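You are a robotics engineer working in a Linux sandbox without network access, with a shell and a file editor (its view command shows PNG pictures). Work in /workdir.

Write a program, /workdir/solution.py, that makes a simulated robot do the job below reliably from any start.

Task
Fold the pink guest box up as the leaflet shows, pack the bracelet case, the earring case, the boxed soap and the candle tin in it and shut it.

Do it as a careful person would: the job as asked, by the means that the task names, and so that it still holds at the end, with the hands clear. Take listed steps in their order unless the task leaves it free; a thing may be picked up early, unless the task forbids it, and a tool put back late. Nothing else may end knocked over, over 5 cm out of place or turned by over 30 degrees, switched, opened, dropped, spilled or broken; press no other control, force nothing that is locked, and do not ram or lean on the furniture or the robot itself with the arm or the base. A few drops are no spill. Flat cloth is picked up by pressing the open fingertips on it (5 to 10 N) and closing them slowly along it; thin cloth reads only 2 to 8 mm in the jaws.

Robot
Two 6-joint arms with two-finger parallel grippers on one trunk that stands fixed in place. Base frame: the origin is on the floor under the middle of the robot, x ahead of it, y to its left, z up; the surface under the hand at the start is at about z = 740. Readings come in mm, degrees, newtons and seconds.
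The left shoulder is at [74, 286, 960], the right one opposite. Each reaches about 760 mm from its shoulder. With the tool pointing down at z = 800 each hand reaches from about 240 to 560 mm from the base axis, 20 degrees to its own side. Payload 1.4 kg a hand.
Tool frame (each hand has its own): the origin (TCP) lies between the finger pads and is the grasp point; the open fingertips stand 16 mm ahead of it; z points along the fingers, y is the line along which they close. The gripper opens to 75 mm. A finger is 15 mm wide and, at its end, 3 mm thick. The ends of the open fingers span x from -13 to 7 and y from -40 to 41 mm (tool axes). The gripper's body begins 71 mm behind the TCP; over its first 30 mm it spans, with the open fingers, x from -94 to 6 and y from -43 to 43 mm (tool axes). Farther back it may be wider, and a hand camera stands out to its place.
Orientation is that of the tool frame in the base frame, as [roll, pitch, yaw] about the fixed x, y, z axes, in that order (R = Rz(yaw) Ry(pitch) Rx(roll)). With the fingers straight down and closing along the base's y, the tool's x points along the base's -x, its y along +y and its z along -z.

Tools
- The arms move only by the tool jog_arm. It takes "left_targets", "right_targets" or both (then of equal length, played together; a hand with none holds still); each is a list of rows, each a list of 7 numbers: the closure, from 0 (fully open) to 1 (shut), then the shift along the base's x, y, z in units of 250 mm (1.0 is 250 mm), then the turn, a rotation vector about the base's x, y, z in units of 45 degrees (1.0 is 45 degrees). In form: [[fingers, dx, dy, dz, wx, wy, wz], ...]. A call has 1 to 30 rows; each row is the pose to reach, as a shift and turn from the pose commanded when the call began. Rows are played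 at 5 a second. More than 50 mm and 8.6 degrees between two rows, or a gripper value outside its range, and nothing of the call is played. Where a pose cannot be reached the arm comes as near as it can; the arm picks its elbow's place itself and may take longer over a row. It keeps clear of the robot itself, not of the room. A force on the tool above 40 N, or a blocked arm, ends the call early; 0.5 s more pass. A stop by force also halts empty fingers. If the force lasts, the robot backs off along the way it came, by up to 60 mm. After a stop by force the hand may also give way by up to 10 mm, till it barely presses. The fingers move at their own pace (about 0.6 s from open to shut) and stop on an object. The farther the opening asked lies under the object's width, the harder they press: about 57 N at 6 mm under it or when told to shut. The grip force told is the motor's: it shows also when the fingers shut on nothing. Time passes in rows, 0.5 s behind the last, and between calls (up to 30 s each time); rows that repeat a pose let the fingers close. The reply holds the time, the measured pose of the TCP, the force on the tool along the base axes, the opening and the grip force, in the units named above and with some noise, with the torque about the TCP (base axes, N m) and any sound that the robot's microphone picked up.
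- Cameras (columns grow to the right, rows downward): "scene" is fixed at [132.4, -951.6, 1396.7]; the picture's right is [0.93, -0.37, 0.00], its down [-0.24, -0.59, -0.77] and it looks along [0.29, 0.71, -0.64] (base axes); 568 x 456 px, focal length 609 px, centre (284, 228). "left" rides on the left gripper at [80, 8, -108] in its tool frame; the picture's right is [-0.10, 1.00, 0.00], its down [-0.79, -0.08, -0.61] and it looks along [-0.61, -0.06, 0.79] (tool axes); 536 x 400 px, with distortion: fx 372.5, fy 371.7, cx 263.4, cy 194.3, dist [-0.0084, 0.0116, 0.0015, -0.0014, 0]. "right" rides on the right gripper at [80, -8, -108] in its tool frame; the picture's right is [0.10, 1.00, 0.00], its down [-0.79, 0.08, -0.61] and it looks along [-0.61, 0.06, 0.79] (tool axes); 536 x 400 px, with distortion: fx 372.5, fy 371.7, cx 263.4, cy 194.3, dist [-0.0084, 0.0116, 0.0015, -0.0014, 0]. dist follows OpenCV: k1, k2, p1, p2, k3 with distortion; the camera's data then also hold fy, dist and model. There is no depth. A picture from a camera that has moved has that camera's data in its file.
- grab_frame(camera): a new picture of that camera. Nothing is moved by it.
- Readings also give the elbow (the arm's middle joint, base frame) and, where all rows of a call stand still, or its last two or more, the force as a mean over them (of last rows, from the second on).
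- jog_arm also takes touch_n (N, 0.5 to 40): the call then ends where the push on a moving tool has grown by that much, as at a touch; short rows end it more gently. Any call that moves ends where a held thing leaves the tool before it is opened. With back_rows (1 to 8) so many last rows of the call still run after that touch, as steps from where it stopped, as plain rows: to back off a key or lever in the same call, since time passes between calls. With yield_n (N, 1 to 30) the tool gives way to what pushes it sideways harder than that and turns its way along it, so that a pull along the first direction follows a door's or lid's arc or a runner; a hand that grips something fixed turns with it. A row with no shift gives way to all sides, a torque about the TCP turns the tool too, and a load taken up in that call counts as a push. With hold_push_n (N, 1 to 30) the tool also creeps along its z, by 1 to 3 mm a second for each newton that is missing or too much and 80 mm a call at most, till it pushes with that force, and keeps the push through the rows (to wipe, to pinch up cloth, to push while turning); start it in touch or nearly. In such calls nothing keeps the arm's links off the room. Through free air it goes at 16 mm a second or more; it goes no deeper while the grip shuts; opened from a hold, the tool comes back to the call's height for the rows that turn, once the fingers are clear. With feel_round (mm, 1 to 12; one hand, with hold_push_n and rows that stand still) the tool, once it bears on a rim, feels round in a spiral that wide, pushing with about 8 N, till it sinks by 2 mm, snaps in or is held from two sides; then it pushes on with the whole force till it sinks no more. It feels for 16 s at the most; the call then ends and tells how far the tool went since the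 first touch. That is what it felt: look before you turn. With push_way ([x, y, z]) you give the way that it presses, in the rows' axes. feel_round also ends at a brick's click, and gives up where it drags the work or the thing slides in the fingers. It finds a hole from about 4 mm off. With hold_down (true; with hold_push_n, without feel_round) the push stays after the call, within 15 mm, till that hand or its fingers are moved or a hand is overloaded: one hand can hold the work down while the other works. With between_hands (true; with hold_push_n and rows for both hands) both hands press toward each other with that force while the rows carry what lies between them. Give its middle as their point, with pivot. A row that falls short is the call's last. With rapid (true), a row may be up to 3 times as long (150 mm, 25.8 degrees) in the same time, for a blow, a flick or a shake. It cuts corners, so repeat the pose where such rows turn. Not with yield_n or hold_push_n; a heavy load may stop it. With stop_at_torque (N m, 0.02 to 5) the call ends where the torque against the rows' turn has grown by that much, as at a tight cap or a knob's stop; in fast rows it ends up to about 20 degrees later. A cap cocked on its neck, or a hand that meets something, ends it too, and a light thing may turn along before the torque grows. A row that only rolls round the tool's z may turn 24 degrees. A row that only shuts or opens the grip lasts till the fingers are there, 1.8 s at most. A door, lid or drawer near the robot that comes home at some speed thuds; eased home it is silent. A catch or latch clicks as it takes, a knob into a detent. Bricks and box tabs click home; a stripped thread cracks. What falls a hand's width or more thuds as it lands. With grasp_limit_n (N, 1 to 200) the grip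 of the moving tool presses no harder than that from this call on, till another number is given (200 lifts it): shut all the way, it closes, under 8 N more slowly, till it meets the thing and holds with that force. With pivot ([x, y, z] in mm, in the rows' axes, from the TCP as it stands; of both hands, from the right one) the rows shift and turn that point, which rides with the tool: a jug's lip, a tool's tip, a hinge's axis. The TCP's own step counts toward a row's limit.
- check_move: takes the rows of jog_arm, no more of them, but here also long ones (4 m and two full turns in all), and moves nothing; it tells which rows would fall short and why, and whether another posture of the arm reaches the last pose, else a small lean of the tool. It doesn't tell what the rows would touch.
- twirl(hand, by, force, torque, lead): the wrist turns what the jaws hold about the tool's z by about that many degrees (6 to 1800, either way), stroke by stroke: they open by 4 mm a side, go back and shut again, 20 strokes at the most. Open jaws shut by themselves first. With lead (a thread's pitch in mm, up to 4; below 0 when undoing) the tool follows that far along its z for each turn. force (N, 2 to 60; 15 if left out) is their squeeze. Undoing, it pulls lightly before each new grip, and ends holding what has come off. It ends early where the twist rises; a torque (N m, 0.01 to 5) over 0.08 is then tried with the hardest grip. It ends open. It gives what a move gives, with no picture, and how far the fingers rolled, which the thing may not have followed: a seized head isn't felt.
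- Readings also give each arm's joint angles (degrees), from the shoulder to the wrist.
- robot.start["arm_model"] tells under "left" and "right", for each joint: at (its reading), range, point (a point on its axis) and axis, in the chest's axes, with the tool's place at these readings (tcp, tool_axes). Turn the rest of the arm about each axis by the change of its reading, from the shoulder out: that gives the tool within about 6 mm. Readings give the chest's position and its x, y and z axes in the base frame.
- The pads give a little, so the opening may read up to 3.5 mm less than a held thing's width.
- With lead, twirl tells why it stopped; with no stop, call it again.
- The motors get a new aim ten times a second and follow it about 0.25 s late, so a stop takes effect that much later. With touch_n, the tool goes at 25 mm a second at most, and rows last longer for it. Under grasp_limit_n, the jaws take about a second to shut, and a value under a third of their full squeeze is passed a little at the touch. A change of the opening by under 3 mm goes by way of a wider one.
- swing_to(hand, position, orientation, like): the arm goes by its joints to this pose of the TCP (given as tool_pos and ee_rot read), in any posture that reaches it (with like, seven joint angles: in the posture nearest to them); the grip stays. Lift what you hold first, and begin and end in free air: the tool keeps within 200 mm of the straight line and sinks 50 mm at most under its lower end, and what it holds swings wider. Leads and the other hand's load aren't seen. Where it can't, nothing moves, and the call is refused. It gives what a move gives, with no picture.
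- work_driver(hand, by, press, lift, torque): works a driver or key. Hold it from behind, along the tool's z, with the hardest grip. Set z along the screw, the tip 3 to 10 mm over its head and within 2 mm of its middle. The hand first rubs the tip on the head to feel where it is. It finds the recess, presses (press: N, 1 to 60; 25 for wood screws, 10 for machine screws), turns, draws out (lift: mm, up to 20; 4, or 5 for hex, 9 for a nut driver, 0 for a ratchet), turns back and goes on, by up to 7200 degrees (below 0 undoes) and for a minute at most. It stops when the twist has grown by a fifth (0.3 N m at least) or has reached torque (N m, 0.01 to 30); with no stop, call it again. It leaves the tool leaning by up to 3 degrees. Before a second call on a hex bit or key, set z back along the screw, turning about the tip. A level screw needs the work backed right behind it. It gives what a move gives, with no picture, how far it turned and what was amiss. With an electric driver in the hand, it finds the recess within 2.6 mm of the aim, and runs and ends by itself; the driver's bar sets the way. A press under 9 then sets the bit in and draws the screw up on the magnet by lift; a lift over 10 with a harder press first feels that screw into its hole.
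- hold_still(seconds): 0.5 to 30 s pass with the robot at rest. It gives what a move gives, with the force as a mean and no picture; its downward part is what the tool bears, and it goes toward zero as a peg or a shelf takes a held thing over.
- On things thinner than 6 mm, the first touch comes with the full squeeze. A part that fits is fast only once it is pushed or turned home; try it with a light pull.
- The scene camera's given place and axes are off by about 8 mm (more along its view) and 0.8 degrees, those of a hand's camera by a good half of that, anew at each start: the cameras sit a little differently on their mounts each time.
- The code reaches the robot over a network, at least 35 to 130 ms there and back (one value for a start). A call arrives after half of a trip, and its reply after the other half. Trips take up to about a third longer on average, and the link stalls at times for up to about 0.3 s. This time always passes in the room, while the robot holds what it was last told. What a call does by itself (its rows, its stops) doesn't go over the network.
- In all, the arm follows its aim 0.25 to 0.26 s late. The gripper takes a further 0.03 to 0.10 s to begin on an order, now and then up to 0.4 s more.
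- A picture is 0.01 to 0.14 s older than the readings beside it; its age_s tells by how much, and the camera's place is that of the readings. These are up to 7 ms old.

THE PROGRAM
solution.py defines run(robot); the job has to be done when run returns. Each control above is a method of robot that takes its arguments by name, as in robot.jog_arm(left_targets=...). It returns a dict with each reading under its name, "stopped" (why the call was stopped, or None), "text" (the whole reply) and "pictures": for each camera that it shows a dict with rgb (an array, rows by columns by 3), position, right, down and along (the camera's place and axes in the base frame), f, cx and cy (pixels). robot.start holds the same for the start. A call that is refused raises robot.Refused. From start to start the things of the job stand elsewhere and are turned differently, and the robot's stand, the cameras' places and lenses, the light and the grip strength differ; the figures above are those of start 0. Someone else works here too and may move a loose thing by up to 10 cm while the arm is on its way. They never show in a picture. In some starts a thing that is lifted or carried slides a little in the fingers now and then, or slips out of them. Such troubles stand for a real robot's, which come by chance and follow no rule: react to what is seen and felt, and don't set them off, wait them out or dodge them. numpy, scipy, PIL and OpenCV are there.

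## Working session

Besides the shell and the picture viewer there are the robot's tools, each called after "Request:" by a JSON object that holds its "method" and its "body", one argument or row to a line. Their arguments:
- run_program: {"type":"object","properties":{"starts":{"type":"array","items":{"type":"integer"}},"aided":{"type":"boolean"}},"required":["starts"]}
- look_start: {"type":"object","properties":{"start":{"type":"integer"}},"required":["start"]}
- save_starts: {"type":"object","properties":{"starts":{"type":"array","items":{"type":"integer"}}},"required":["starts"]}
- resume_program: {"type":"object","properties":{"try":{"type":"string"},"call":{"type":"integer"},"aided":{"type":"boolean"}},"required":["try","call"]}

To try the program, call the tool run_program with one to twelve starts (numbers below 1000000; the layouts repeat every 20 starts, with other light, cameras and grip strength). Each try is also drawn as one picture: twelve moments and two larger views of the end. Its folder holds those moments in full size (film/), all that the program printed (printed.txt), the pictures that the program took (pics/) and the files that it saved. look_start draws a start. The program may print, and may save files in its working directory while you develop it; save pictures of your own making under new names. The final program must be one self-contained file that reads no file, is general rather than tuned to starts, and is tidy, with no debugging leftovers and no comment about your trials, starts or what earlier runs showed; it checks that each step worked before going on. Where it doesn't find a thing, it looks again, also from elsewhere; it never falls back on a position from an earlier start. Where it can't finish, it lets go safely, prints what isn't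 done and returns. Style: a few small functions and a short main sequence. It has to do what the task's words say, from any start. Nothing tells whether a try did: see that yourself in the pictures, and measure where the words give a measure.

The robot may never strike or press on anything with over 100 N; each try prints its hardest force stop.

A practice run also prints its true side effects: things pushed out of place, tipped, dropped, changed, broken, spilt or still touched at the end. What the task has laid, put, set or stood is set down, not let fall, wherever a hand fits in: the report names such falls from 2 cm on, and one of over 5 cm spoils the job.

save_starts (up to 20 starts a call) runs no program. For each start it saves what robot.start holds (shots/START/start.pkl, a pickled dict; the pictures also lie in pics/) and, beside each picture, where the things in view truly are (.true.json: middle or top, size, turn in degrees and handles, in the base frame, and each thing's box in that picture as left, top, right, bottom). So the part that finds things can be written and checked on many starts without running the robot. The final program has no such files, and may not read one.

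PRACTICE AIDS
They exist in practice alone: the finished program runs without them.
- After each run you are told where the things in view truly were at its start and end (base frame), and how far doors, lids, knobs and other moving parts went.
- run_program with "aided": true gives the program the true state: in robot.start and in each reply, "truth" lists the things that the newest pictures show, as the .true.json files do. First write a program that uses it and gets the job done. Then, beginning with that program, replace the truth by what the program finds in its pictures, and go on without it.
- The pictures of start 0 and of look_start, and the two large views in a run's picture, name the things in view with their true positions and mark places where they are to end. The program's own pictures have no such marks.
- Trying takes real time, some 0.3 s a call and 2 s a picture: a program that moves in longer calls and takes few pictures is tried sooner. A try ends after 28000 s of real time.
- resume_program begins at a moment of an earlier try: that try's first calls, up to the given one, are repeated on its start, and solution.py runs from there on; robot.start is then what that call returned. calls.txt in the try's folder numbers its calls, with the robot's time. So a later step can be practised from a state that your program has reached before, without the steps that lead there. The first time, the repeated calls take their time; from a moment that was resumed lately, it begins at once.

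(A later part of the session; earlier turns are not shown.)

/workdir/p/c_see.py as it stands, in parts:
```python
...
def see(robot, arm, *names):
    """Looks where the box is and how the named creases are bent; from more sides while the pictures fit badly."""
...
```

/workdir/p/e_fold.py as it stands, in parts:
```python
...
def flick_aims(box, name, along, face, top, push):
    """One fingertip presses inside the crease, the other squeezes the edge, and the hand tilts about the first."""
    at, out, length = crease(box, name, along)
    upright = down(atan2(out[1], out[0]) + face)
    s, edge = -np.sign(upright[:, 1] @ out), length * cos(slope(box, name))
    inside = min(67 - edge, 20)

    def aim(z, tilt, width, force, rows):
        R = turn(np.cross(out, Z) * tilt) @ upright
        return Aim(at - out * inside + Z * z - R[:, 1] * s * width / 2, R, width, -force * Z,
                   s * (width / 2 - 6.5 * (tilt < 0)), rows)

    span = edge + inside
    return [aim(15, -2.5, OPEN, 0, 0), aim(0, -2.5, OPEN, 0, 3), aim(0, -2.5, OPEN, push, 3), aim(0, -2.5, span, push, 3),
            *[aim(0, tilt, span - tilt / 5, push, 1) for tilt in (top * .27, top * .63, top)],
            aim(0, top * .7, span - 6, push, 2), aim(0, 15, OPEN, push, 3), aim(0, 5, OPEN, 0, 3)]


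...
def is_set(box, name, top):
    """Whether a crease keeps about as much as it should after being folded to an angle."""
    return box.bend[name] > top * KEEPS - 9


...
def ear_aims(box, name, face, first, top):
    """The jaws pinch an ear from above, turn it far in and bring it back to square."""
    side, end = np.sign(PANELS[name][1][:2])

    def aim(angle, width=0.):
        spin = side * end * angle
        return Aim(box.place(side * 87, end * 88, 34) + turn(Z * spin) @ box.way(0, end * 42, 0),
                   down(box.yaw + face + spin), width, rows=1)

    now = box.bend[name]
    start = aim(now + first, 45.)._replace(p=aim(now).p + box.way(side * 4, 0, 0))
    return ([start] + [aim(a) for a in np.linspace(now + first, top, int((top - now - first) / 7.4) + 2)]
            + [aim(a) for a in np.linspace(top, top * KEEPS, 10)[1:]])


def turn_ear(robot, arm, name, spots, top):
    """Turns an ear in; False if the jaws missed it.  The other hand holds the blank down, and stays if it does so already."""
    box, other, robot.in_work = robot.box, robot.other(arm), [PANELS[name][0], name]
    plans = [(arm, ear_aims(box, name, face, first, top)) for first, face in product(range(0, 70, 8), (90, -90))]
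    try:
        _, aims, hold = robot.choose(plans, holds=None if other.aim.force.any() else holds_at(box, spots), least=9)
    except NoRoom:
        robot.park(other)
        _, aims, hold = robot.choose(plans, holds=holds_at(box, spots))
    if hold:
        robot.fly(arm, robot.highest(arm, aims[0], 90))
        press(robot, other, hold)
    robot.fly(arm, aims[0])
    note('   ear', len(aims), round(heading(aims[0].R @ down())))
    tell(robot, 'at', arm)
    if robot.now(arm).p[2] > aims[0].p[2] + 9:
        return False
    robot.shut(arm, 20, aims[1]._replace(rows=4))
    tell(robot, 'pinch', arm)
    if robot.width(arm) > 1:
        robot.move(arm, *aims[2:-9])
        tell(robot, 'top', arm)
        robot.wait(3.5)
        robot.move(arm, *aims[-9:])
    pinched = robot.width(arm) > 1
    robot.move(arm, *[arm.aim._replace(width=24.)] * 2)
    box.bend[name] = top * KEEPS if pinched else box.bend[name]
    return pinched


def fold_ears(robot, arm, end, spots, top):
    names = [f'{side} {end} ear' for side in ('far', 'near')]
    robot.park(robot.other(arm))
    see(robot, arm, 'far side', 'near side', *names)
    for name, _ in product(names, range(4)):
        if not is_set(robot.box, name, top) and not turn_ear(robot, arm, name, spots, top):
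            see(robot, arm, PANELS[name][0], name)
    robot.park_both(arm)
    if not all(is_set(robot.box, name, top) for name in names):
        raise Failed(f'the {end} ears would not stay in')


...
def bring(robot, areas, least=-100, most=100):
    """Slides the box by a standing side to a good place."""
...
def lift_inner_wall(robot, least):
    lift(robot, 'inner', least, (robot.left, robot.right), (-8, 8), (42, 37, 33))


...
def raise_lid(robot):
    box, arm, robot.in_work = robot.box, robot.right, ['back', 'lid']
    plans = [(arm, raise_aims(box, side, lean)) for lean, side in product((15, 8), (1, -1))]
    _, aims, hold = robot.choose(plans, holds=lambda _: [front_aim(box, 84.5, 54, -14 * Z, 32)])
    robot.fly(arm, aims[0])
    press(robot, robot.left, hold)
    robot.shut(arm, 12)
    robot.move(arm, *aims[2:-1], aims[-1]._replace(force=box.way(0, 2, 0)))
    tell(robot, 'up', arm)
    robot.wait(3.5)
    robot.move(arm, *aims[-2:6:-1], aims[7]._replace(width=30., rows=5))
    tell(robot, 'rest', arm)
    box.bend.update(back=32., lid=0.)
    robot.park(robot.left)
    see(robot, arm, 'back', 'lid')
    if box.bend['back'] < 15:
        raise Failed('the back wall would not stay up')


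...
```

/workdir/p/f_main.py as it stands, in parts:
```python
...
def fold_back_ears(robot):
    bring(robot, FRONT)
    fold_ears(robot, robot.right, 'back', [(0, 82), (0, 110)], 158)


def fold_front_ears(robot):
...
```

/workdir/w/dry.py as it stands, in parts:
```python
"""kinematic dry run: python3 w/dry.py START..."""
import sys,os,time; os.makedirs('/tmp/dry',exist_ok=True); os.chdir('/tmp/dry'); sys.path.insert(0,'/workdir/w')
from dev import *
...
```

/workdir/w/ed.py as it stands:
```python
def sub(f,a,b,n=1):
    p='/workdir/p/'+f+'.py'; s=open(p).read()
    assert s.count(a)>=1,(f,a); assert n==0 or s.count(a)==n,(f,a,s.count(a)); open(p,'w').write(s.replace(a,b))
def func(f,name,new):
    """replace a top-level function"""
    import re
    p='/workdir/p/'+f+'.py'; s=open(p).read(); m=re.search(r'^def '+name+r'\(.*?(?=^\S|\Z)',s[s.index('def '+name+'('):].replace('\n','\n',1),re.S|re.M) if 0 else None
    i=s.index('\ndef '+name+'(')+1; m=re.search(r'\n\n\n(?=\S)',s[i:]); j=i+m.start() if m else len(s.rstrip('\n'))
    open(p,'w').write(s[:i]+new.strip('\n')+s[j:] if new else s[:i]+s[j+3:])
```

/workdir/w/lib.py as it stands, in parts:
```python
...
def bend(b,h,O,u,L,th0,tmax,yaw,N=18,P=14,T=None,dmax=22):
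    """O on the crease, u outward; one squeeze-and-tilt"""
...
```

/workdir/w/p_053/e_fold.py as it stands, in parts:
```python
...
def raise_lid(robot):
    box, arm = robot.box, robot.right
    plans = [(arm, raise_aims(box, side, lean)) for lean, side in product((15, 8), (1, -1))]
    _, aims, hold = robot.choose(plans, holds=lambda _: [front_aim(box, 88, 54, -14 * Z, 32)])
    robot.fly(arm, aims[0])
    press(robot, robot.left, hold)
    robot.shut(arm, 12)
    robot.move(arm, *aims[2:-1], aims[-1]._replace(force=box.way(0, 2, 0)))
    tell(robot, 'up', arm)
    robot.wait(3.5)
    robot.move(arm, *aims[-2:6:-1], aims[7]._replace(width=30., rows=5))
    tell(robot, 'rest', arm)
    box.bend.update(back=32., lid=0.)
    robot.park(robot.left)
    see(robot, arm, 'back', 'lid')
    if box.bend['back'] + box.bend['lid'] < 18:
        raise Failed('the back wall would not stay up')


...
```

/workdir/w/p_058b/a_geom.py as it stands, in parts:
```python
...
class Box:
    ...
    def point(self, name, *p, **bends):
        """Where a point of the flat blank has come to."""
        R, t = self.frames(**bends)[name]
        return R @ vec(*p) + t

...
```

```bash
cd /workdir; cat p/d_pack.py p/c_see2.py
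```

```text
# ---------------------------------------------------------------- moving the items

def grip_aim(item, at, yaw, spin, lean, clearance):
    """The jaws across an item that lies so, the hand leaning about their closing line."""
    across = item.size[0 if spin % 180 == 90 else 1]
    return Aim(at - 4.5 * Z, down(yaw + spin, lean, yaw + spin), min(OPEN, across + clearance))


def carry_plans(robot, item, goals, leans, skews):
    """Ways to pick an item up and set it down at one of the goals, given as (middle, yaw)."""
    spins = range(0, 360, 30 if item.round else 180 if item.size[0] > OPEN else 90)
    arms, things, plans = {robot.nearer(item.at + Y * d): 0 for d in (0, -120, 120)}, robot.things(but=item), []
    for skew, lean, spin, arm in product(skews, leans, spins, arms):
        pick = grip_aim(item, item.at, heading(item.R) + skew, spin, lean, 24 + abs(skew))
        fresh = all(norm(turn_of(pick.R @ R.T)) > 28 for R in item.missed[-2:])
        if fresh and len(plans) < 300 and arm.survey([pick, raised(pick, pick.p[2] + 30)], things)[0] > -8:
            puts = [grip_aim(item, at, yaw, again, lean, 8 + abs(skew)) for (at, yaw), again in product(goals, spins)
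                    if item.period < 180 or (again - spin) % 180 == 0]
            plans += [(arm, [pick, raised(put, 80), put]) for put in puts]
    return plans


def grips(robot, arm, item):
    return robot.width(arm) > item.size[1] - 8


def pick_up(robot, arm, item, pick):
    """Looks again from just above the item and grasps it; False if it was not there."""
    robot.fly(arm, robot.highest(arm, pick._replace(p=pick.p + 20 * Z - 14 * pick.R[:, 2], width=OPEN), pick.p[2] + 64))
    at, yaw, TAG[0] = item.at, heading(item.R), 'pick ' + item.name
    if not fit_item(item, take(robot, arm)) or norm(item.at - at) > 25:
        return False
    pick = pick._replace(p=pick.p + item.at - at, R=turn(Z * (heading(item.R) - yaw) * (not item.round)) @ pick.R)
    robot.move(arm, pick._replace(p=pick.p + 26 * Z))
    pick = pick._replace(p=pick.p + robot.home_in(arm))
    robot.move(arm, pick._replace(rows=4), pick._replace(rows=1))
    tell(robot, 'at', arm)
    if robot.now(arm).p[2] < item.at[2] + 4:
        robot.shut(arm, 30)
        tell(robot, 'shut', arm)
        if grips(robot, arm, item):
            hand = robot.now(arm)
            item.seat, item.at, robot.holder = (hand.R.T @ (item.at - hand.p), hand.R.T @ item.R), None, arm
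            item.missed = []
            return True
    item.missed.append(pick.R)
    robot.move(arm, pick._replace(rows=3), pick._replace(p=pick.p + 30 * Z))
    return False


def follow(item, hand):
    item.at, item.R = hand.p + hand.R @ item.seat[0], hand.R @ item.seat[1]


def put_down(robot, arm, item, put):
    """Carries the item, sees how it sits in the jaws and sets it down; False if it is then not seen there."""
    held = put._replace(width=0.)
    robot.fly(arm, robot.highest(arm, held, max(held.p[2] + 25, robot.clearance(held.p, held.p) - 10)))
    if not grips(robot, arm, item):
        raise HeldUp(f'the {item.name} slipped out')
    hand, TAG[0] = robot.now(arm), 'held ' + item.name
    follow(item, hand)
    fit_item(item, take(robot, arm), (8, 8, 7, 6, 6, 6))
    item.seat, item.at = (hand.R.T @ (item.at - hand.p), hand.R.T @ item.R), None
    note('   seat', item.seat[0])
    held = held._replace(p=put.p + 4.5 * Z - held.R @ item.seat[0])
    robot.move(arm, held._replace(p=held.p + 30 * Z))
    held = held._replace(p=held.p + robot.home_in(arm))
    robot.move(arm, held._replace(p=held.p + 8 * Z), held._replace(force=-4 * Z, rows=4))
    tell(robot, 'down', arm)
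    follow(item, robot.now(arm))
    item.R, robot.holder, put = turn(Z * heading(item.R)), None, held._replace(width=put.width)
    robot.move(arm, put._replace(rows=3), put._replace(rows=1), raised(put, 70))
    robot.move(arm, raised(put, 70)._replace(width=OPEN, rows=2))
    TAG[0] = 'put ' + item.name
    return fit_item(item, take(robot, arm))


def shift_item(robot, item, goals, leans, skews=(0,), least=-8):
    """Tries to pick an item up and set it down at one of the goals; ends knowing where it then is."""
    plans = carry_plans(robot, item, goals, leans, skews)
    arm, (pick, _, put), _ = robot.choose(plans, robot.things(but=item), least=least, enough=9)
    try:
        if pick_up(robot, arm, item, pick) and put_down(robot, arm, item, put):
            return
    except HeldUp:
        item.at = robot.now(arm).p
        robot.wait(1)
        robot.holder = robot.holder if grips(robot, arm, item) else None
        robot.free()
        if robot.holder:
            put_down(robot, arm, item, pick)
    find_again(robot, item, item.at)


def free_places(robot, item, zone):
    """Level places for an item, clear of a zone and of the other items, the best first."""
    others, places, handy = robot.things(False, item), [], robot.box.at[0] - robot.in_base(robot.nearer(item.at))[0] + 390
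    for x, y, yaw in product(range(-120, 121, 20), range(240, 500, 20), (0, 90)[:1 + (item.size[0] > item.size[1])]):
        at = vec(x, y if robot.nearer(item.at) is robot.left else -60 - y, 0)
        outline = item.outline(16) @ turn(Z * yaw).T + at
        on_board = (abs(outline[:, :2] - (0, -22)) < (150, 435)).all(1)
        if on_board.all() or abs(outline[:, 1] + 22).min() > 448:
            room = min(distance(outline, zone) - 10, 2 * (distance(outline, others) - 25), 70)
            if room > 0:
                level = -CARD if on_board.all() else -12
                cost = .1 * abs(y) + .6 * max(abs(x - handy) - 50, 0) - room - 2 * level
                places.append((cost, at + Z * (level + item.size[2] / 2), yaw))
    return [place[1:] for place in sorted(places, key=lambda place: place[0])[:12]]


def set_aside(robot, item, zone):
    shift_item(robot, item, free_places(robot, item, zone), (0, 15, -15, 30, -30, 38, 44), (0, 15, -15, 28, -28))


def clear(robot, zone):
    """Moves the items out of a zone, given as points."""
    for item, _ in product(robot.items, range(4)):
        if distance(item.rim(), zone) < 9 and not is_packed(robot.box, item):
            note('in the way', item.name)
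            set_aside(robot, item, np.vstack([zone, robot.box.rims()]))


def is_packed(box, item):
    """Whether an item lies low in the box and leaves room for the lid's wings and flap."""
    x, y, z = ((item.rim() - box.at) @ turn(Z * box.yaw)).T
    return abs(x).max() < 78 and -90 < y.min() and y.max() < 78 and z.max() < 51


def pack(robot, item):
    """Puts an item in its place in the box, by way of a handier place if it has to be gripped anew."""
    box, least = robot.box, 3
    goal = box.place(*item.place, item.size[2] / 2)
    for tries in range(9):
        if is_packed(box, item) and norm(item.at - goal) < 8 + 4 * tries:
            return
        try:
            shift_item(robot, item, [(goal, box.yaw)], (0, 12, 24, -12, -24), least=least)
        except NoRoom:
            if is_packed(box, item):
                return
            least, item.missed = least - 3, []
            if norm(item.at - goal) > 150:
                set_aside(robot, item, box.rims())
    raise Failed(f'the {item.name} is not in its place')
# ---------------------------------------------------------------- seeing the items

def item_edges(item):
    """Points on an item's edges in its own axes: place, direction, the normals of both faces there, and weight."""
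    half, rows = item.size / 2, []
    if item.round:
        for out in (vec(cos(a), sin(a), 0) for a in range(0, 360, 20)):
            rows += [(out * share * half + up * half, np.cross(Z, out), side, up, weight / 18) for share, up, side, weight
                     in ((.8, Z, Z, .6), (1, Z, out, .4), (1, -Z, out, .3))]
    else:
        for (along, one, two), s, t in product(((X, Y, Z), (Y, X, Z), (Z, X, Y)), (1, -1), (1, -1)):
            shares = (-.4, .4) if along is Z else (-.8, -.4, 0, .4, .8)
            rows += [(along * half * k + (s * one + t * two) * (half - .5), along, s * one, t * two,
                      .05 if two is Z and t > 0 else .025) for k in shares]
    return [np.array(column) for column in zip(*rows)]


def item_fits(view, item, ats, Rs, tolerance):
    """For many poses of an item: how much of its edges the picture shows, and how much of them is in sight."""
    flat, along, one, two, weight = item_edges(item)
    points, eyes = ats[:, None] + flat @ Rs.transpose(0, 2, 1), np.einsum('nij,ni->nj', Rs, view.p - ats)
    facing = np.maximum(*(eyes @ normal.T - (flat * normal).sum(1) for normal in (one, two))) > 0
    pixels, ahead = view.project(points), view.project(points + along @ Rs.transpose(0, 2, 1))
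    way = np.round(np.arctan2(*(ahead - pixels).T[::-1]).T * 12 / np.pi).astype(int) % 12
    row, column, seen = view.cells(pixels)
    weight = weight * facing * seen
    return (weight * view.lines[tolerance][way, row, column]).sum(1) / 255, weight.sum(1)


def tint_fits(view, item, ats, Rs):
    """For many poses of an item: how far the colour of its top is off, from 0 to 1, and 0 where it is not in sight."""
    points = ats[:, None] + (item.outline(30) * (.9 if item.round else .7) + Z * item.size[2] / 2) @ Rs.transpose(0, 2, 1)
    row, column, seen = view.cells(view.project(points))
    off = np.linalg.norm(view.tone[row, column, 1:] - view.card - item.tint, axis=2)
    return (np.clip(off / (.2 if item.round else .08) - .5, 0, 1) * seen).mean(1)


def refine_item(item, views, at, R, spread):
    """The pose near a guess at which an item best fits some pictures; also how well it fits and how much is in sight."""
    dice, mean, scatter = np.random.default_rng(0), np.zeros(6), spread
    for tolerance in (13, 13, 7, 7, 7, 3, 3, 3, 3):
        tries = mean + dice.normal(size=(300, 6)) * scatter
        Rs = Rotation.from_rotvec(np.radians(tries[:, 3:])).as_matrix() @ R
        shown, sight = np.sum([item_fits(view, item, at + tries[:, :3], Rs, tolerance) for view in views], 0)
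        best = np.argsort(.3 * sight - shown + .006 * ((tries / spread) ** 2).sum(1))[:24]
        mean, scatter = tries[best].mean(0), tries[best].std(0) + .04 * spread
    return at + mean[:3], turn(mean[3:]) @ R, (shown / (sight + .05))[best].mean(), sight[best].mean()


def fit_item(item, view, spread=(8, 8, 3, 3, 3, 6)):
    """Corrects an item's pose by a close picture; False if it is not there."""
    at, R, share, sight = refine_item(item, [view], item.at, item.R, vec(*spread))
    spotted(item, at, R, 'fit', share, sight)
    if share < .47 or sight < .35:
        return False
    item.at, item.R = at, R
    return True


def merits(item, views, ats, Rs, tolerance):
    """For many poses of an item: how well its edges and its colour agree with some pictures."""
    shown, sight, off = np.sum([(*item_fits(view, item, ats, Rs, tolerance), tint_fits(view, item, ats, Rs)) for view in views], 0)
    return (shown - .5 * off) / (sight + .4)


def spot_item(item, views, low, high, level):
    """Searches some pictures for an item that lies at about a level between two corners; gives (merit, item, pose)."""
    grid = np.array([(x, y, level + item.size[2] / 2) for x, y in product(*(np.arange(a, b, 8) for a, b in zip(low, high)))])
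    upright = np.tile(np.eye(3), (len(grid), 1, 1))
    grid = grid[np.any([(tint_fits(view, item, grid, upright) < .7) & (item_fits(view, item, grid, upright, 13)[1] > .4)
                        for view in views], 0)]
    if not len(grid):
        return []
    Rs = np.array([turn(Z * yaw) for yaw in range(0, item.period, 12)])
    scores, finds = np.array([merits(item, views, grid, np.tile(R, (len(grid), 1, 1)), 13) for R in Rs]), []
    while len(finds) < 5 and scores.max() > .25:
        way, place = np.unravel_index(scores.argmax(), scores.shape)
        at, R, _, _ = refine_item(item, views, grid[place], Rs[way], vec(5, 5, 4, 7, 7, 6))
        finds.append((merits(item, views, at[None], R[None], 3)[0], item, at, R))
        scores[:, np.linalg.norm(grid - grid[place], axis=1) < 15] = 0
    return finds


def confirm(robot, finds):
    """Looks closely, from two sides, at the likeliest places of the items that are still missing."""
    for merit, item, at, R in sorted(finds, key=lambda find: -find[0]):
        if item.at is None and merit > (.3 if distance(robot.things(False), at[None]) > 16 else .55):
            arm, TAG[0] = robot.nearer(at), 'close ' + item.name
            try:
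                views = [look(robot, arm, at, yaw * arm.sign, 240) for yaw in (30, -35)]
            except NoRoom:
                continue
            at, R, _, _ = refine_item(item, views, at, R, vec(6, 6, 5, 7, 7, 6))
            spotted(item, at, R, 'confirm', merit, merits(item, views, at[None], R[None], 3)[0])
            if merits(item, views, at[None], R[None], 3)[0] > .4:
                item.at, item.R = at, R


def find_items(robot):
    """Looks over the ends of the board for the items that are missing, again from other sides if need be."""
    for yaws in ((0, 0, 0, 55), (50, -40, 50, -40)):
        missing, finds = [item for item in robot.items if item.at is None], []
        for arm, y in ((robot.left, 330), (robot.right, -450)) * bool(missing):
            TAG[0] = 'survey'
            trunk = robot.box.at[0] - robot.in_base(arm)[0] + TRUNK[-1, 0]
            xs = np.linspace(max(-110, trunk + 60), 130, 3)
            views = [look(robot, arm, vec(x, y, 0), yaw * arm.sign, 340) for x, yaw in zip((*xs, xs[1] - 20), yaws)]
            finds += [find for item in missing for find in spot_item(item, views, (trunk, y - 230), (300, y + 270), -6)]
        confirm(robot, finds)
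    for item in robot.items:
        if item.at is None:
            raise Failed(f'the {item.name} was not found')


def find_again(robot, item, near):
    """Looks for an item round the place where it was lost, and then everywhere."""
    arm, item.at, TAG[0] = robot.nearer(near), None, 'again ' + item.name
    views = [look(robot, arm, vec(near[0] + x, near[1], 0), yaw * arm.sign, 340) for x, yaw in ((-50, 0), (50, 0), (0, 55))]
    for level in (-4, 14):
        if item.at is None:
            confirm(robot, spot_item(item, views, near[:2] - 150, near[:2] + 150, level))
    find_items(robot)
```

```bash
cd /workdir; cp -r p w/p_060; cat > /tmp/e1.py <<'EOF'
import sys; sys.path.insert(0,'/workdir/w')
from ed import *
sub('e_fold','''    start = aim(now + first, 45.)._replace(p=aim(now).p + box.way(side * 4, 0, 0))
''','''    start, top_edge = aim(now + first, 45 + first / 9), box.point(name, side * 138, end * (130 - first / 10), -CARD / 2)
    start = start._replace(p=vec(*top_edge[:2], 34) - start.R[:, 0] * first / 18)
''')
sub('e_fold','''    inside = min(67 - edge, 20)
''','''    inside = min(67 - edge, 20)
    at = at + upright[:, 0] * 20 * (name == 'inner')  # so that the gripper's body stays between the sides
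''')
sub('e_fold',"(robot.left, robot.right), (-8, 8), (42, 37, 33))","(robot.left, robot.right), (0,), (42, 37, 33))")
sub('e_fold','''    box.bend[name] = top * KEEPS if pinched else box.bend[name]
    return pinched
''','''    if pinched:
        box.bend.update({name: top * KEEPS, PANELS[name][0]: 87.})
    return pinched
''')
sub('e_fold','''        if not is_set(robot.box, name, top) and not turn_ear(robot, arm, name, spots, top):
            see(robot, arm, PANELS[name][0], name)
''','''        side = PANELS[name][0]
        square = is_set(robot.box, name, top) and robot.box.bend[side] > 80
        if not square and not turn_ear(robot, arm, name, spots, top):
            see(robot, arm, side, name)
''')
sub('f_main','''    bring(robot, FRONT)
    lift_inner_wall(robot, 17)
    bring(robot, FRONT)
    fold_ears''','''    if robot.box.bend['far front ear'] < 45:
        bring(robot, FRONT)
        lift_inner_wall(robot, 17)
    bring(robot, FRONT)
    fold_ears''')
sub('e_fold','''    box, arm, robot.in_work = robot.box, robot.right, ['back', 'lid']
    plans = [(arm, raise_aims''','''    box, arm = robot.box, robot.right
    if box.bend['lid'] > 10 and box.bend['back'] < 15:  # an ear may stand in the way of the wall
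        fold_ears(robot, arm, 'back', [(0, 40), (0, 20)], 158)
    robot.in_work = ['back', 'lid']
    plans = [(arm, raise_aims''')
EOF
python3 /tmp/e1.py; cat w/dry.py | head -70; sed -n '/^def outlooks/,$p' p/c_see.py
```

```text
"""kinematic dry run: python3 w/dry.py START..."""
import sys,os,time; os.makedirs('/tmp/dry',exist_ok=True); os.chdir('/tmp/dry'); sys.path.insert(0,'/workdir/w')
from dev import *
import dev,lay,kin
class Fake:
    class Refused(Exception): pass
    def __init__(s,n):
        s.start=pickle.load(open(f'/workdir/shots/{n}/start.pkl','rb')); s.start['truth']=list(lay.truth(n).values())
        s.r={**s.start,'text':'','stopped':None,'t':0}; s.cmd={h:kin.pose(s.r,h) for h in kin.SIGN}; s.bot=None
    def set(s,h,p,R,q):
        s.cmd[h]=(p,R); s.r=dict(s.r); s.r[h+'_tool_pos']=list(p); s.r[h+'_ee_rot']=list(Rotation.from_matrix(R).as_euler('xyz',degrees=True)); s.r[h+'_joint angles']=list(np.insert(q,2,0))
    def swing_to(s,hand,position,orientation,like): s.set(hand,vec(*position),Rotation.from_euler('xyz',orientation,degrees=True).as_matrix(),np.delete(like,2)); return s.r
    def jog_arm(s,left_targets=None,right_targets=None,rapid=False,**kw):
        for h,rows in (('left',left_targets),('right',right_targets)):
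            if not rows: continue
            p0,R0=s.cmd[h]; arm=getattr(s.bot,h); other=s.bot.other(arm); worst=np.full(4,999.); things=s.bot.things(); fn=[f.name for f in traceback.extract_stack() if '/p/' in f.filename]
            for i,w in enumerate(rows):
                p=p0+np.array(w[1:4])*250; R=turn(np.array(w[4:])*45)@R0; q,e=arm.angles(p,R); e=min(e,(q-LOWEST).min(),(HIGHEST-q).min())
                b=np.array([[arm.balls(q,75*(1-w[0]))]*2]); tp,tR=arm.tool(q)
                hg=hand_gap(Aim(tp+tR@TIP,tR,75*(1-w[0])),things) if 'fly' in fn and 2<i<len(rows)-3 else 99
                worst=np.minimum(worst,[e,arm.room(b),arm_gap(b,s.bot.lying(other)),hg]) if 'fly' in fn else np.minimum(worst,[e,99,arm_gap(b,s.bot.lying(other)),99])
            if worst[0]<-1 or worst[1:3].min()<-3 or worst[3]<-1: print('TIGHT',fn[1:-1],h,worst.round(0))
            q2=arm.solve(arm.aim._replace(force=NONE))[1] if arm.aim.force.any() else q; s.set(h,*arm.pose(q2),q2); s.cmd[h]=(p,R); s.r[h+'_width']=max(75*(1-w[0]),s.item if w[0]==1 and ('pick_up' in fn or 'put_down' in fn) else 2.5*('turn_ear' in fn)); s.r[h+'_finger_force']=50; s.r['t']+=len(rows)/5+.6; s.r['text']='click click' if 'lock_front' in fn else ''
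        return s.r
    def hold_still(s,seconds): s.r['t']+=seconds; return {**s.r,'text':'','left_width':45,'right_width':45}
def take(robot,arm): robot.link.r.r['t']+=2
dev.fit_box=lambda box,views,names:(box,1)
def tk(robot,arm):
    robot.link.r.r['t']+=2; v=type('V',(),{})(); v.p=arm.aim.p+arm.aim.R@(arm.mount[0]-TIP); return v
dev.take=tk; dev.fit_item=lambda *a:True; dev.seen=lambda *a:0
def find(r):
    for it in r.items:
        if it.at is None: it.at,it.R,_=item_truth(MEM,r.true_base,it.name)
dev.find_items=find; STEPS[1]=('items',find)
pu=dev.pick_up
def pick_up(robot,arm,item,pick):
    robot.link.r.item=item.size[1]; print('  pick',item.name,arm.name,item.at,round(heading(pick.R@down())),round(np.degrees(np.arccos(-pick.R[2,2]))),pick.width); return pu(robot,arm,item,pick)
dev.pick_up=pick_up
dev.note=lambda *a: a[0][:3] in('   ','KEP') and a[0] not in('   sweep','   aside') or print(' ',*a,[f.name for f in traceback.extract_stack() if '/p/' in f.filename][1:-1] if a[0]=='room' else '')
for n in map(int,sys.argv[1:]):
    MEM.clear(); f=Fake(n); r=Robot(Spy(f)); f.bot=r; t=MEM['pink guest box']; c=vec(*t['centre'][:2],752); r.true_base=turn(Z*(t['yaw']%360-180)),c; print('START',n,c[:2]); t0=time.time()
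    for a in (r.left,r.right): a.base=r.true_base; a.errors=np.zeros(24); r.settle(a); r.swing(a,r.rest(a))
    go(r,1,int(os.environ.get('LAST',99))); print('  t',round(f.r['t']),round(time.time()-t0))
def outlooks(robot, arm, names):
    """Aims from which a camera could judge the box and the named creases, and the information that each would give."""
    box, dice, found = robot.box, robot.dice, []
    middle, balls = box.rims(names or ['floor']).mean(0), robot.in_world(robot.other(arm))
    nudged = [stacked(box.varied(box.state(names) + step, names)) for step in np.diag([1, 1, .4] + [1.5] * len(names))]
    for _ in range(400):
        target = (3 * middle + box.at) / 4 + dice.uniform(-80, 80, 3) * (1, 1, 0)
        aim = viewpoint(arm, target, *dice.uniform((-100, 0, 0, 250), (100, 35, 360, 350)))
        if len(found) < 70 and aim.p[2] > 75 and in_sight(arm, aim, target) and arm.solve(aim)[2] > 12:
            eye = aim.p + aim.R @ (arm.mount[0] - TIP)
            panel, flat, (points, _, beside) = box_edges(box, eye)
            x, y, z = ((points - eye) @ aim.R @ arm.mount[1]).T
            free = (abs(x) < .68 * z) & (y > -.49 * z) & (y < np.minimum(1.2 * abs(x) - .25 * z, .28 * z))
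            rays = (points - eye) / np.linalg.norm(points - eye, axis=1, keepdims=True)
            free &= (((balls - eye) ** 2).sum(1) - (rays @ (balls - eye).T) ** 2 > (RADII + 14) ** 2).all(1)
            J = np.array([((carried(frames, panel, flat) - points) * beside).sum(1) * free * 100 / z for frames in nudged])
            found.append((aim, J @ J.T))
    return found


def see(robot, arm, *names):
    """Looks where the box is and how the named creases are bent; from more sides while the pictures fit badly."""
    views, known, choices = [], np.eye(3 + len(names)) / 30, outlooks(robot, arm, names)
    while len(views) < 4 and choices:
        def doubt(choice):
            again = sum(norm(view.p - choice[0].p - choice[0].R @ (arm.mount[0] - TIP)) < 90 for view in views)
            return np.trace(np.linalg.inv(known + choice[1])) * (1 + again + norm(turn_of(choice[0].R @ arm.aim.R.T)) / 200)

        choices.sort(key=doubt)
        _, (aim,), _ = robot.choose([(arm, [aim]) for aim, _ in choices], robot.things(), enough=12)
        known = known + next(told for choice, told in choices if choice is aim)
        robot.fly(arm, aim)
        TAG[0] = f'see {len(views)} ' + ','.join(names)
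        views.append(take(robot, arm))
        if len(views) > 1:
            box, share = fit_box(robot.box, views, names)
            seen(robot, box, names, share, known)
            if share > .72 - .08 * len(views):
                robot.box.__dict__ = box.__dict__
                return
    raise Failed('the box does not look as expected')
```

```bash
cd /workdir; (LAST=6 python3 w/dry.py 3 11 4 > /tmp/d1.txt 2>&1 &); LAST=6 python3 w/dry.py 15 19 0 > /tmp/d2.txt 2>&1; sleep 15; cat /tmp/d1.txt /tmp/d2.txt | grep -v "sweep\|pick\|in the way" | cut -c1-150
```

```text
START 3 [ 298. -178.]
     aside left [  0.  110.   87.9] 
  bring [ 298. -178.] [80. 92.  0.] 0 
     aside left [ 80.  174.   87.9] 
  bring [378. -86.] [-36.   5.   0.] 0 
  DONE 
  t 606 40
START 11 [ 290. -166.]
     aside left [  0.  110.   87.9] 
  bring [ 290. -166.] [89.38 78.45  0.  ] 0 
  bring [378. -86.] [-35.91   5.63   0.  ] 0 
  DONE 
  t 602 32
START 4 [ 282. -139.]
     aside left [  0.  110.   87.9] 
  bring [ 282. -139.] [96. 53.  0.] 0 
     aside left [ 96.  135.   87.9] 
  bring [378. -86.] [-36.   5.   0.] 0 
  DONE 
  t 632 33
START 15 [493.  45.]
  bring [493.  45.] [-94.98  -1.66   0.  ] 0 
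  DONE 
  t 551 36
START 19 [498. -78.]
  bring [498. -78.] [-100.   72.    0.] 0 
  DONE 
  t 576 35
START 0 [ 433. -181.]
  bring [ 433. -181.] [-85.95  53.51   0.  ] 0 
  bring [ 348. -126.] [-0.79 44.99  0.  ] 0 
  DONE 
  t 608 29
```

```bash
cd /workdir; grep -n "TAG\[0\]" p/*.py | cut -c1-170; grep -nE "^\s*(note|tell|roomy|tried|snap|keep|record|seen|spotted|set_true_base)\(" p/*.py | wc -l; grep -nE "\b(note|tell|roomy|tried|snap|keep|record|spotted|set_true_base)\(" p/*.py | grep -vE ":\s*(note|tell|roomy|tried|snap|keep|record|seen|spotted|set_true_base)\(" ; python3 -m pyflakes --version; python3 -m pycodestyle --version
```

```text
p/c_see.py:436:        TAG[0] = f'see {len(views)} ' + ','.join(names)
p/c_see2.py:88:            arm, TAG[0] = robot.nearer(at), 'close ' + item.name
p/c_see2.py:104:            TAG[0] = 'survey'
p/c_see2.py:117:    arm, item.at, TAG[0] = robot.nearer(near), None, 'again ' + item.name
p/d_pack.py:30:    at, yaw, TAG[0] = item.at, heading(item.R), 'pick ' + item.name
p/d_pack.py:61:    hand, TAG[0] = robot.now(arm), 'held ' + item.name
p/d_pack.py:75:    TAG[0] = 'put ' + item.name
p/f_main.py:13:        TAG[0] = 'find'
p/f_main.py:18:            TAG[0] = 'cal'
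41
python3.13: No module named pyflakes
python3.13: No module named pycodestyle
```

```bash
cd /workdir; sed -n '1,/^def outlooks/p' p/c_see.py
```

```text
# ---------------------------------------------------------------- pictures

def fit(misses, prior, spread, start=None, rounds=3):
    """Robust least squares with a prior; the misses come in units of their noise.  Gives values and covariance."""
    x = prior if start is None else start
    for _ in range(rounds):
        r = misses(x)
        J = np.array([misses(x + step) - r for step in np.diag(spread) / 1000]).T * 1000
        trust = 1 / (1 + (r / max(2, 2.5 * np.median(abs(r)))) ** 2)
        covariance = np.linalg.inv(J.T @ (J * trust[:, None]) + np.eye(len(x)))
        x = x - spread * (covariance @ (J.T @ (trust * r) + (x - prior) / spread))
    return x, covariance * np.outer(spread, spread)


def camera_pose(picture):
    u, _, v = np.linalg.svd(np.array([picture[axis] for axis in ('right', 'down', 'along')], float).T)
    return vec(*picture['position']), u @ v


def hand_hulls(width):
    """Corners of the two fingers and of the gripper's body in the tool frame, with a margin."""
    fingers = [[(x, s * (width / 2 + y), z) for xs, ys, z in (((-8, 9), (-3, 5), 18), ((-90, 9), (-3, 34), -71))
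                for x in xs for y in ys] for s in (1, -1)]
    return [np.array(hull, float) for hull in fingers + [list(product((-94, 6), (-90, 90), (-66, -100)))]]


class View:
    """A picture and the pose of its camera in the world."""

    def __init__(self, picture, p, R):
        self.p, self.R, self.picture = p, R, picture
        self.rgb = cv2.GaussianBlur(picture['rgb'].astype(np.float32), (0, 0), .8)
        red, green, blue = np.log(self.rgb + 10).transpose(2, 0, 1)
        self.tone = np.dstack([green, red - green, blue - green])
        washed_out = np.clip((self.rgb[..., 0] - 246) / 7, 0, 1) * np.clip((self.rgb[..., 1] - 190) / 30, 0, 2)
        self.pink = (red - green + np.minimum(blue - green, 0)) * (1 + washed_out)
        self.votes = np.clip((self.pink - .17) * 12, -1, 1)
        self.free = np.ones(red.shape, np.float32)

    def project(self, points, p=None, R=None):
        x, y, z = ((points - (self.p if p is None else p)) @ (self.R if R is None else R)).T
        x, y, picture = x / np.maximum(z, 5), y / np.maximum(z, 5), self.picture
        k1, k2, p1, p2 = picture.get('dist', [0] * 4)[:4]
        r = np.minimum(x * x + y * y, 2)
        k = 1 + k1 * r + k2 * r * r + 2 * (p1 * y + p2 * x)
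        return np.array([picture['f'] * (x * k + p2 * r) + picture['cx'],
                         picture.get('fy', picture['f']) * (y * k + p1 * r) + picture['cy']]).T

    def hide(self, hull):
        hull = hull[(hull - self.p) @ self.R[:, 2] > 15]
        if len(hull):
            cv2.fillConvexPoly(self.free, cv2.convexHull(self.project(hull).astype(np.int32)), 0)

    def read(self, image, pixels):
        """Values at some pixels; NaN where nothing is seen."""
        grid = pixels.reshape(len(pixels), -1, 2).astype(np.float32)
        values, free = (cv2.remap(layer, grid, None, cv2.INTER_LINEAR) for layer in (image, self.free))
        values[free < .99] = np.nan
        return values.reshape(pixels.shape[:-1] + image.shape[2:])

    def cells(self, pixels):
        """The rows and columns of some pixels, and whether something is seen there."""
        inside = np.clip(pixels + .5, 0, vec(*self.free.shape[::-1]) - 1)
        column, row = inside.astype(int).transpose(2, 0, 1)
        return row, column, (inside == pixels + .5).all(2) * self.free[row, column]

    @cached_property
    def lines(self):
        """How near each pixel is to a sharp edge, for three tolerances and twelve directions."""
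        gx, gy = (cv2.Sobel(self.tone * np.float32((1, 2, 2)), -1, 1 - k, k) / 8 for k in (0, 1))
        a, b = (cv2.GaussianBlur(part.sum(2), (0, 0), 1) for part in (gx * gx - gy * gy, 2 * gx * gy))
        angle, steep = np.arctan2(b, a) / 2, np.hypot(a, b) ** .5
        rows, columns = np.indices(steep.shape, np.float32)
        near, far = ([cv2.remap(steep, columns + d * np.cos(angle), rows + d * np.sin(angle), cv2.INTER_LINEAR)
                      for d in (-reach, reach)] for reach in (1, 4))
        sharp = np.maximum(steep - .8 * np.minimum(*far), 0) * (steep >= np.maximum(*near))
        sharp = np.uint8(255 * sharp ** 2 / (sharp ** 2 + .009 ** 2))
        ways = [sharp * (abs(np.sin(angle - np.pi * k / 12)) > .93) for k in range(12)]
        return {size: np.array([cv2.GaussianBlur(cv2.dilate(way, np.ones((size, size))), (0, 0), size / 3) for way in ways])
                for size in (3, 7, 13)}

    def across(self, points, alongs, outs):
        """Pixels of points on edges, and the directions in the picture along and across these edges."""
        pixels = self.project(points)
        along = self.project(points + alongs) - pixels
        along /= np.linalg.norm(along, axis=1, keepdims=True) + 1e-9
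        normal = along[:, ::-1] * (1, -1)
        return pixels, along, normal * np.sign(((self.project(points + outs) - pixels) * normal).sum(1, keepdims=True))

    def drops(self, edges, reach):
        """How steeply the pink ends at steps across each edge."""
        pixels, along, normal = self.across(*edges)
        steps = np.arange(-reach - 3, reach + 3.1, .5)
        line = pixels[:, None] + normal[:, None] * (steps[:, None] + .55)
        pink = sum(self.read(self.pink, line + along[:, None] * shift) for shift in (-2, 0, 2)) / 3
        return pixels, normal, steps[5:-5], -ndimage.gaussian_filter1d(pink, 1.6, order=1, truncate=3)[:, 5:-5] / .03

    def find_edges(self, edges, reach):
        """Which edges are seen within reach of where they are expected, their pixels and their normals."""
        pixels, normal, steps, drop = self.drops(edges, reach)
        peak = np.nan_to_num(np.minimum(drop, 1 + drop / 5) * np.exp(-(steps / reach / 1.3) ** 2))[:, 1:-1].argmax(1) + 1
        before, top, after = (drop[np.arange(len(peak)), peak + k] for k in (-1, 0, 1))
        offset = steps[peak] + np.clip((before - after) / np.minimum(before + after - 2 * top, -1e-6) / 4, -1.5, 1.5)
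        found = (top > .6) & np.isfinite(offset)
        return found, (pixels + normal * offset[:, None])[found], normal[found]


# ---------------------------------------------------------------- seeing the box

def blank_map():
    """The number of the panel at each mm of the flat blank, counted from 1."""
    numbers = np.zeros((800, 800), np.uint8)
    for number, (_, _, _, outline) in enumerate(PANELS.values(), 1):
        cv2.fillPoly(numbers, [np.round(outline[:, 1::-1] + 400).astype(np.int32)], number)
    return numbers


def blank_edges():
    """Points along the outlines of the flat panels: panel, place, directions along and out, is it cut, is it a slot's."""
    rows = []
    for number, outline in [*enumerate(panel[3] for panel in PANELS.values()), *((0, slot) for slot in SLOTS)]:
        for a, b in zip(outline, np.roll(outline, -1, 0)):
            along = (b - a) / norm(b - a)
            for point in np.linspace(a + 3 * along, b - 3 * along, int(norm(b - a) / 5) * (norm(b - a) > 9)):
                x, y, _ = np.round(point + 2.4 * np.cross(along, Z) + 400).astype(int)
                rows.append((number, point, along, np.cross(along, Z), BLANK[x, y] == 0, len(outline) == 2))
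    return [np.array(column) for column in zip(*rows)]


SLOTS = [np.array([(30 * s, 85.7, 0), (65 * s, 85.7, 0)]) for s in (1, -1)]
BLANK = blank_map()
EDGES = blank_edges()


def depth(Rs, ts, eye, points):
    """Where the sight lines to some points first meet a panel, as shares of their lengths."""
    start = np.einsum('kij,ki->kj', Rs, eye - ts)[:, None]
    ways = (points - eye) @ Rs
    shares = (-CARD / 2 - start[..., 2]) / (ways[..., 2] + 1e-9)
    x, y = np.clip(start[..., :2] + ways[..., :2] * shares[..., None] + 400.5, 0, 799).astype(int).transpose(2, 0, 1)
    return np.where((BLANK[x, y] == np.arange(1, len(Rs) + 1)[:, None]) & (shares > 0), shares, np.inf).min(0)


def stacked(box):
    return [np.array(column) for column in zip(*list(box.frames().values())[1:])]


def carried(frames, panel, flat):
    """Where some points of the flat panels have come to."""
    return np.einsum('kij,kj->ki', frames[0][panel], flat) + frames[1][panel]


def box_edges(box, eye, names=PANELS):
    """The edges where pink ends as seen from a place: their panels and flat places, and how they lie in the world.

    The directions across them are shorter where more card lies behind, and an edge is hard to see."""
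    Rs, ts = stacked(box)
    rolled = box.bend['ridge'] > 80
    wanted = np.array([name in names and not (rolled and ('front ear' in name or name == 'inner')) for name in PANELS])
    panel, flat, along, out, cut, slot = (column[wanted[EDGES[0]] & ~(EDGES[5] & rolled)] for column in EDGES)
    over = ((eye - ts) * Rs[:, :, 2]).sum(1)[panel] + CARD / 2
    flat = flat - np.outer(over < 0, Z) * CARD - 1.7 * slot[:, None] * out
    point, along, out, back = (np.einsum('kij,kj->ki', Rs[panel], v) for v in (flat, along, out, np.outer(-np.sign(over), Z)))
    point = point + ts[panel]
    far = np.linalg.norm(point - eye, axis=1)
    shown = (depth(Rs, ts, eye, point) > 1 - 2.5 / far) & (cut | (abs(over) > .13 * far))
    beside = np.cross(along, point - eye)
    beside *= np.sign((beside * (out + .2 * back)).sum(1, keepdims=True)) / np.linalg.norm(beside, axis=1, keepdims=True)
    bare = np.isinf(depth(Rs, ts, eye, point + 2.4 * beside)) & np.isinf(depth(Rs, ts, eye, point + 7 * beside))
    keep = shown & (bare | slot | cut & ((out * (eye - point)).sum(1) > .4 * far))
    return panel[keep], flat[keep], (point[keep], along[keep], (beside * np.where(bare, 1, .3)[:, None])[keep])


def search_blank(views, near, reach, turns):
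    """Slides and turns the flat blank to where it best covers the pink in the pictures."""
    steps = np.arange(-reach - 400, reach + 400, 4.)
    grid = np.stack([*np.meshgrid(steps, steps, indexing='ij'), np.zeros((len(steps),) * 2)], -1) + near
    votes = sum(np.nan_to_num(view.read(view.votes, view.project(grid))) for view in views)
    best = (-np.inf,)
    for yaw in turns:
        shape = ndimage.rotate(BLANK[::4, ::4] > 0, yaw, reshape=False, order=0)
        pattern = 2. * shape - ndimage.binary_dilation(shape, iterations=9)
        scores = cv2.matchTemplate(votes.astype(np.float32), pattern.astype(np.float32), cv2.TM_CCORR)
        best = max(best, (scores.max() / shape.sum(), yaw, np.unravel_index(scores.argmax(), scores.shape)))
    return best[0], near + vec(*best[2], 0) * 4 - (X + Y) * reach, best[1]


def place_camera(view, box, reaches):
    """Corrects a camera's pose by the edges of the flat blank; gives its covariance, or None if they do not fit."""
    p, R, x = view.p, view.R, np.zeros(6)
    for reach in reaches:
        edges = box_edges(box, view.p)[2]
        found, pixels, normals = view.find_edges(edges, reach)
        if found.sum() < 50:
            return None

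        def misses(x):
            return ((view.project(edges[0][found], p + x[:3], turn(x[3:]) @ R) - pixels) * normals).sum(1) / max(.3, reach / 16)

        x, covariance = fit(misses, np.zeros(6), vec(30, 30, 30, 4, 4, 4), x)
        view.p, view.R = p + x[:3], turn(x[3:]) @ R
    expected = np.isfinite(view.read(view.pink, view.project(edges[0]))).sum()
    if (abs(misses(x)) < 4).sum() < .66 * expected: note('   camera', x, expected, (abs(misses(x)) < 4).sum(), np.median(abs(misses(x))).round(2))
    return covariance * 12 if (abs(misses(x)) < 4).sum() > .6 * expected else None


def take(robot, arm):
    """A picture of a hand's camera, with what the hands hide left out."""
    picture = robot.link.grab_frame(camera=arm.name)['pictures'][arm.name]
    p, R = camera_pose(picture)
    R = R @ arm.mount[1].T
    q = arm.angles(p - R @ arm.mount[0], R)[0]
    view = View(picture, *arm.camera(q, arm.travel))
    view.q, view.card = q, arm.card
    p, R = arm.tool(q, arm.travel)
    for hulls in zip(hand_hulls(robot.width(arm)), hand_hulls(robot.width(arm) if arm is robot.holder else arm.aim.width)):
        view.hide(np.vstack(hulls) @ R.T + p)
    B, t = arm.to_world()
    view.hide(TRUNK @ B.T + t)
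    for centre, radius in zip(robot.in_world(robot.other(arm)), RADII + 14):
        view.hide(centre + radius * np.array([(cos(a), sin(a), 0) for a in range(0, 360, 45)]) @ view.R.T)
    record(robot, arm, view)
    return view


def viewpoint(arm, target, yaw, tilt, toward, distance):
    """The aim at which a hand's camera has a target in the middle of its free view."""
    R = down(yaw, tilt, toward)
    return Aim(target - R @ (arm.mount[0] + vec(-sin(25), 0, cos(25)) * distance - TIP), R, 0.)


def in_sight(arm, aim, target):
    """Whether the trunk leaves the view from an aim to a target and its surroundings free."""
    B, t = arm.to_world()
    eye, target = (aim.p + aim.R @ (arm.mount[0] - TIP) - t) @ B, (target - t) @ B
    return np.interp(TRUNK[-1, 2], (target[2], eye[2]), (target[0], eye[0])) > TRUNK[-1, 0] + 45


def find_blank(robot):
    """Makes the flat blank the world frame."""
    for arm in (robot.left, robot.right):
        arm.base, arm.errors = (np.eye(3), BOARD * Z), USUAL_ERRORS
        arm.aim = robot.now(arm)
    arms = sorted((robot.left, robot.right), key=lambda arm: -arm.sign * arm.aim.p[1])
    for ahead, aside in ((300, 190), (360, 110), (280, 330)):
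        for arm in arms:
            robot.fly(arm, Aim(vec(ahead, -aside * arm.sign, 215), down(15 * arm.sign), 0.), 0)
            robot.swing(arm, arm.aim)
        views = [take(robot, arm) for arm in arms]
        picture = robot.link.grab_frame(camera='scene')['pictures']['scene']
        p, R = camera_pose(picture)
        views.append(View(picture, p - BOARD * Z, R))
        views[-1].free[views[-1].rgb.max(2) < 105] = 0
        score, at, yaw = search_blank(views, vec(400, 0, 0), 400, np.arange(-40, 41, 2.))
        note('blank', score, at, yaw)
        if score > .5:
            for arm in arms:
                arm.base = turn(Z * yaw), at + BOARD * Z
                arm.aim = robot.now(arm)
            return
    raise Failed('the blank was not found')


def varied_views(robot, arm):
    """Pictures of the flat blank, each from another posture of the arm."""
    dice = robot.dice
    for yaw in np.linspace(-95, 95, 12) * arm.sign:
        for _ in range(300):
            target = vec(dice.uniform(-110, 110), dice.uniform(-150, 150) - 60 - 70 * arm.sign, 0)
            aim = viewpoint(arm, target, yaw + dice.uniform(-30, 30), *dice.uniform((0, 0, 250), (38, 360, 360)))
            room, balls = arm.survey([aim])
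            if aim.p[2] > 75 and room > 20 and in_sight(arm, aim, target) and arm_gap(balls, robot.lying(robot.other(arm))) > 30:
                try:
                    robot.fly(arm, aim, 0)
                except HeldUp:
                    robot.free()
                    continue
                yield take(robot, arm)
                break


def calibrate(robot, arm):
    """Finds the errors of an arm's readings from pictures of the flat blank."""
    sights, tints = [], []

    def misses(errors):
        poses = [arm.camera(q, travel, errors, weight) for q, travel, weight, *_ in sights]
        return np.concatenate([scale @ np.r_[p - at, turn_of(R @ axes.T)] for (p, R), (*_, at, axes, scale) in zip(poses, sights)])

    for view in varied_views(robot, arm):
        if len(sights) < 3:
            _, at, yaw = search_blank([view], NONE, 80, np.arange(-8, 9, 2.))
            view.p, view.R = turn(-Z * yaw) @ (view.p - at), turn(-Z * yaw) @ view.R
        covariance = place_camera(view, robot.box, (30, 30, 20, 12, 8, 5, 3, 3))
        if covariance is not None:
            scale = np.linalg.cholesky(np.linalg.inv(covariance + np.diag([.35 ** 2] * 3 + [.09 ** 2] * 3))).T
            sights.append((view.q, arm.travel, arm.weight(view.q), view.p, view.R, scale))
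            tints.append(view.tone[view.votes * view.free > .9][::20, 1:])
            arm.errors, _ = fit(misses, USUAL_ERRORS, ERROR_SPREAD, arm.errors, 4)
            arm.aim = robot.now(arm)
    if len(sights) < 6:
        raise Failed(f'the {arm.name} camera does not see the blank well')
    note(arm.name, len(sights), np.array2string(arm.errors, precision=2), np.sqrt((misses(arm.errors).reshape(-1, 6) ** 2).mean(1)))
    arm.card = np.median(np.vstack(tints), 0)


def look(robot, arm, target, yaw, distance=310):
    """Takes a picture of a target from about this yaw and distance."""
    leans = [(0, 0)] + list(product((15, 30), (0, 90 * arm.sign, 180))) + [(45, 0)]
    aims = [viewpoint(arm, target, yaw + more, *lean, distance - less)
            for less, more, lean in product((0, 40, 80), (0, -25, 25, -50, 50), leans)]
    aims.sort(key=lambda aim: not in_sight(arm, aim, target))
    _, (aim,), _ = robot.choose([(arm, [aim]) for aim in aims if aim.p[2] > 60], robot.things(), enough=12)
    robot.fly(arm, aim)
    return take(robot, arm)


def cover(view, box):
    """How well the box covers the pink in a picture, in pixels."""
    shape = np.zeros(view.pink.shape, np.uint8)
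    for R, t, panel in zip(*stacked(box), PANELS.values()):
        corners = view.project((panel[3] - Z * CARD / 2) @ R.T + t)
        cv2.fillPoly(shape, [np.round(corners * 8).astype(np.int32)], 1, shift=3)
    return float((view.votes * view.free)[shape > 0].sum())


def edge_votes(view, box, names, reach=2):
    """For each edge point of some panels, whether the pink ends there: from -1 to 1, and 0 if it is not in sight."""
    edges = box_edges(box, view.p, names)[2]
    return np.nan_to_num(np.clip(view.drops(edges, reach)[3].max(1) - .8, -.6, 1)) if len(edges[0]) else np.zeros(0)


def bend_range(name):
    return -70 if 'ear' in name else -2, 96 if name in ('front', 'back', 'lid') else 125


def search_box(box, views, names, steps):
    """The state of the box that roughly fits some pictures, its place being sought in steps of these lengths."""
    def score(x, moving=()):
        trial = box.varied(x, names)
        return sum(cover(view, trial) / 30 + (edge_votes(view, trial, moving).sum() if moving else 0) for view in views)

    guess = x = box.state(names)
    for step in steps:
        for _ in range(8 * (step > 0)):
            ways = [x] + [x + np.r_[way, np.zeros(len(names))] * step * sign for sign in (1, -1)
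                          for way in (X, Y, Z / 4, np.r_[box.way(-1, 0, 0)[:2], .25])]
            x = max(ways, key=score)
            if x is ways[0]:
                break
        for k, name in enumerate(names, 3):
            last = step == steps[-1]
            bends = np.arange(*bend_range(name), 2.5 if last else 5)
            x = max((np.r_[x[:k], bend, x[k + 1:]] for bend in bends),
                    key=lambda x: score(x, family(name) * last) - abs(x[k] - guess[k]) / 6)
    return x


def refine_box(box, views, names, rough):
    """Fits the box and the named creases closely to the edges in some pictures."""
    x = prior = np.r_[rough, np.zeros(2 * len(views))]
    for reach in (8, 5, 3, 3):
        sights = []
        for view in views:
            panel, flat, edges = box_edges(box.varied(x, names), view.p)
            found, pixels, normals = view.find_edges(edges, reach)
            sights.append((view, panel[found], flat[found], pixels, normals))

        def misses(x):
            frames = stacked(box.varied(x, names))
            return np.concatenate([((view.project(carried(frames, panel, flat)) + shift - pixels) * normals).sum(1) / .7
                                   for (view, panel, flat, pixels, normals), shift
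                                   in zip(sights, x[len(rough):].reshape(-1, 2))] + [[0]])

        x, _ = fit(misses, prior, np.r_[8, 8, 3, [6] * len(names), [.7] * 2 * len(views)], x)
    return box.varied([*x[:3], *(np.clip(bend, *bend_range(name)) for bend, name in zip(x[3:], names))], names)


def agreement(box, views, names):
    """The share of some panels' edges that the pictures show where they should be."""
    votes = np.concatenate([edge_votes(view, box, names, 3) for view in views])
    return (votes > 0).sum() / ((votes != 0).sum() + len(names))


def fit_box(box, views, names):
    """Fits the box and the named creases to some pictures, from other guesses too if need be; also gives how well."""
    guesses, best = [(box, (0, 8, 3)), (box, (24, 8, 3))], (None, -1)
    if names:
        bends = (90, -30, -30) if box.bend[names[0]] < 50 else (15, 0, 0)
        guesses.append((box.varied((*box.state(()), *bends), family(names[0])), (8, 3)))
    for guess, steps in guesses:
        fitted = refine_box(guess, views, names, search_box(guess, views, names, steps))
        again = search_box(guess.varied(fitted.state(()), ()), views, names, (0,))
        if abs(again - fitted.state(names)).max() > 5:
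            fitted = refine_box(guess, views, names, again)
        share, own = agreement(fitted, views, PANELS), agreement(fitted, views, names or PANELS)
        tried(fitted, names, share, own)
        best = max(best, (fitted, share), key=lambda result: result[1])
        if share > .62 and own > .45:
            break
    return best


def outlooks(robot, arm, names):
```

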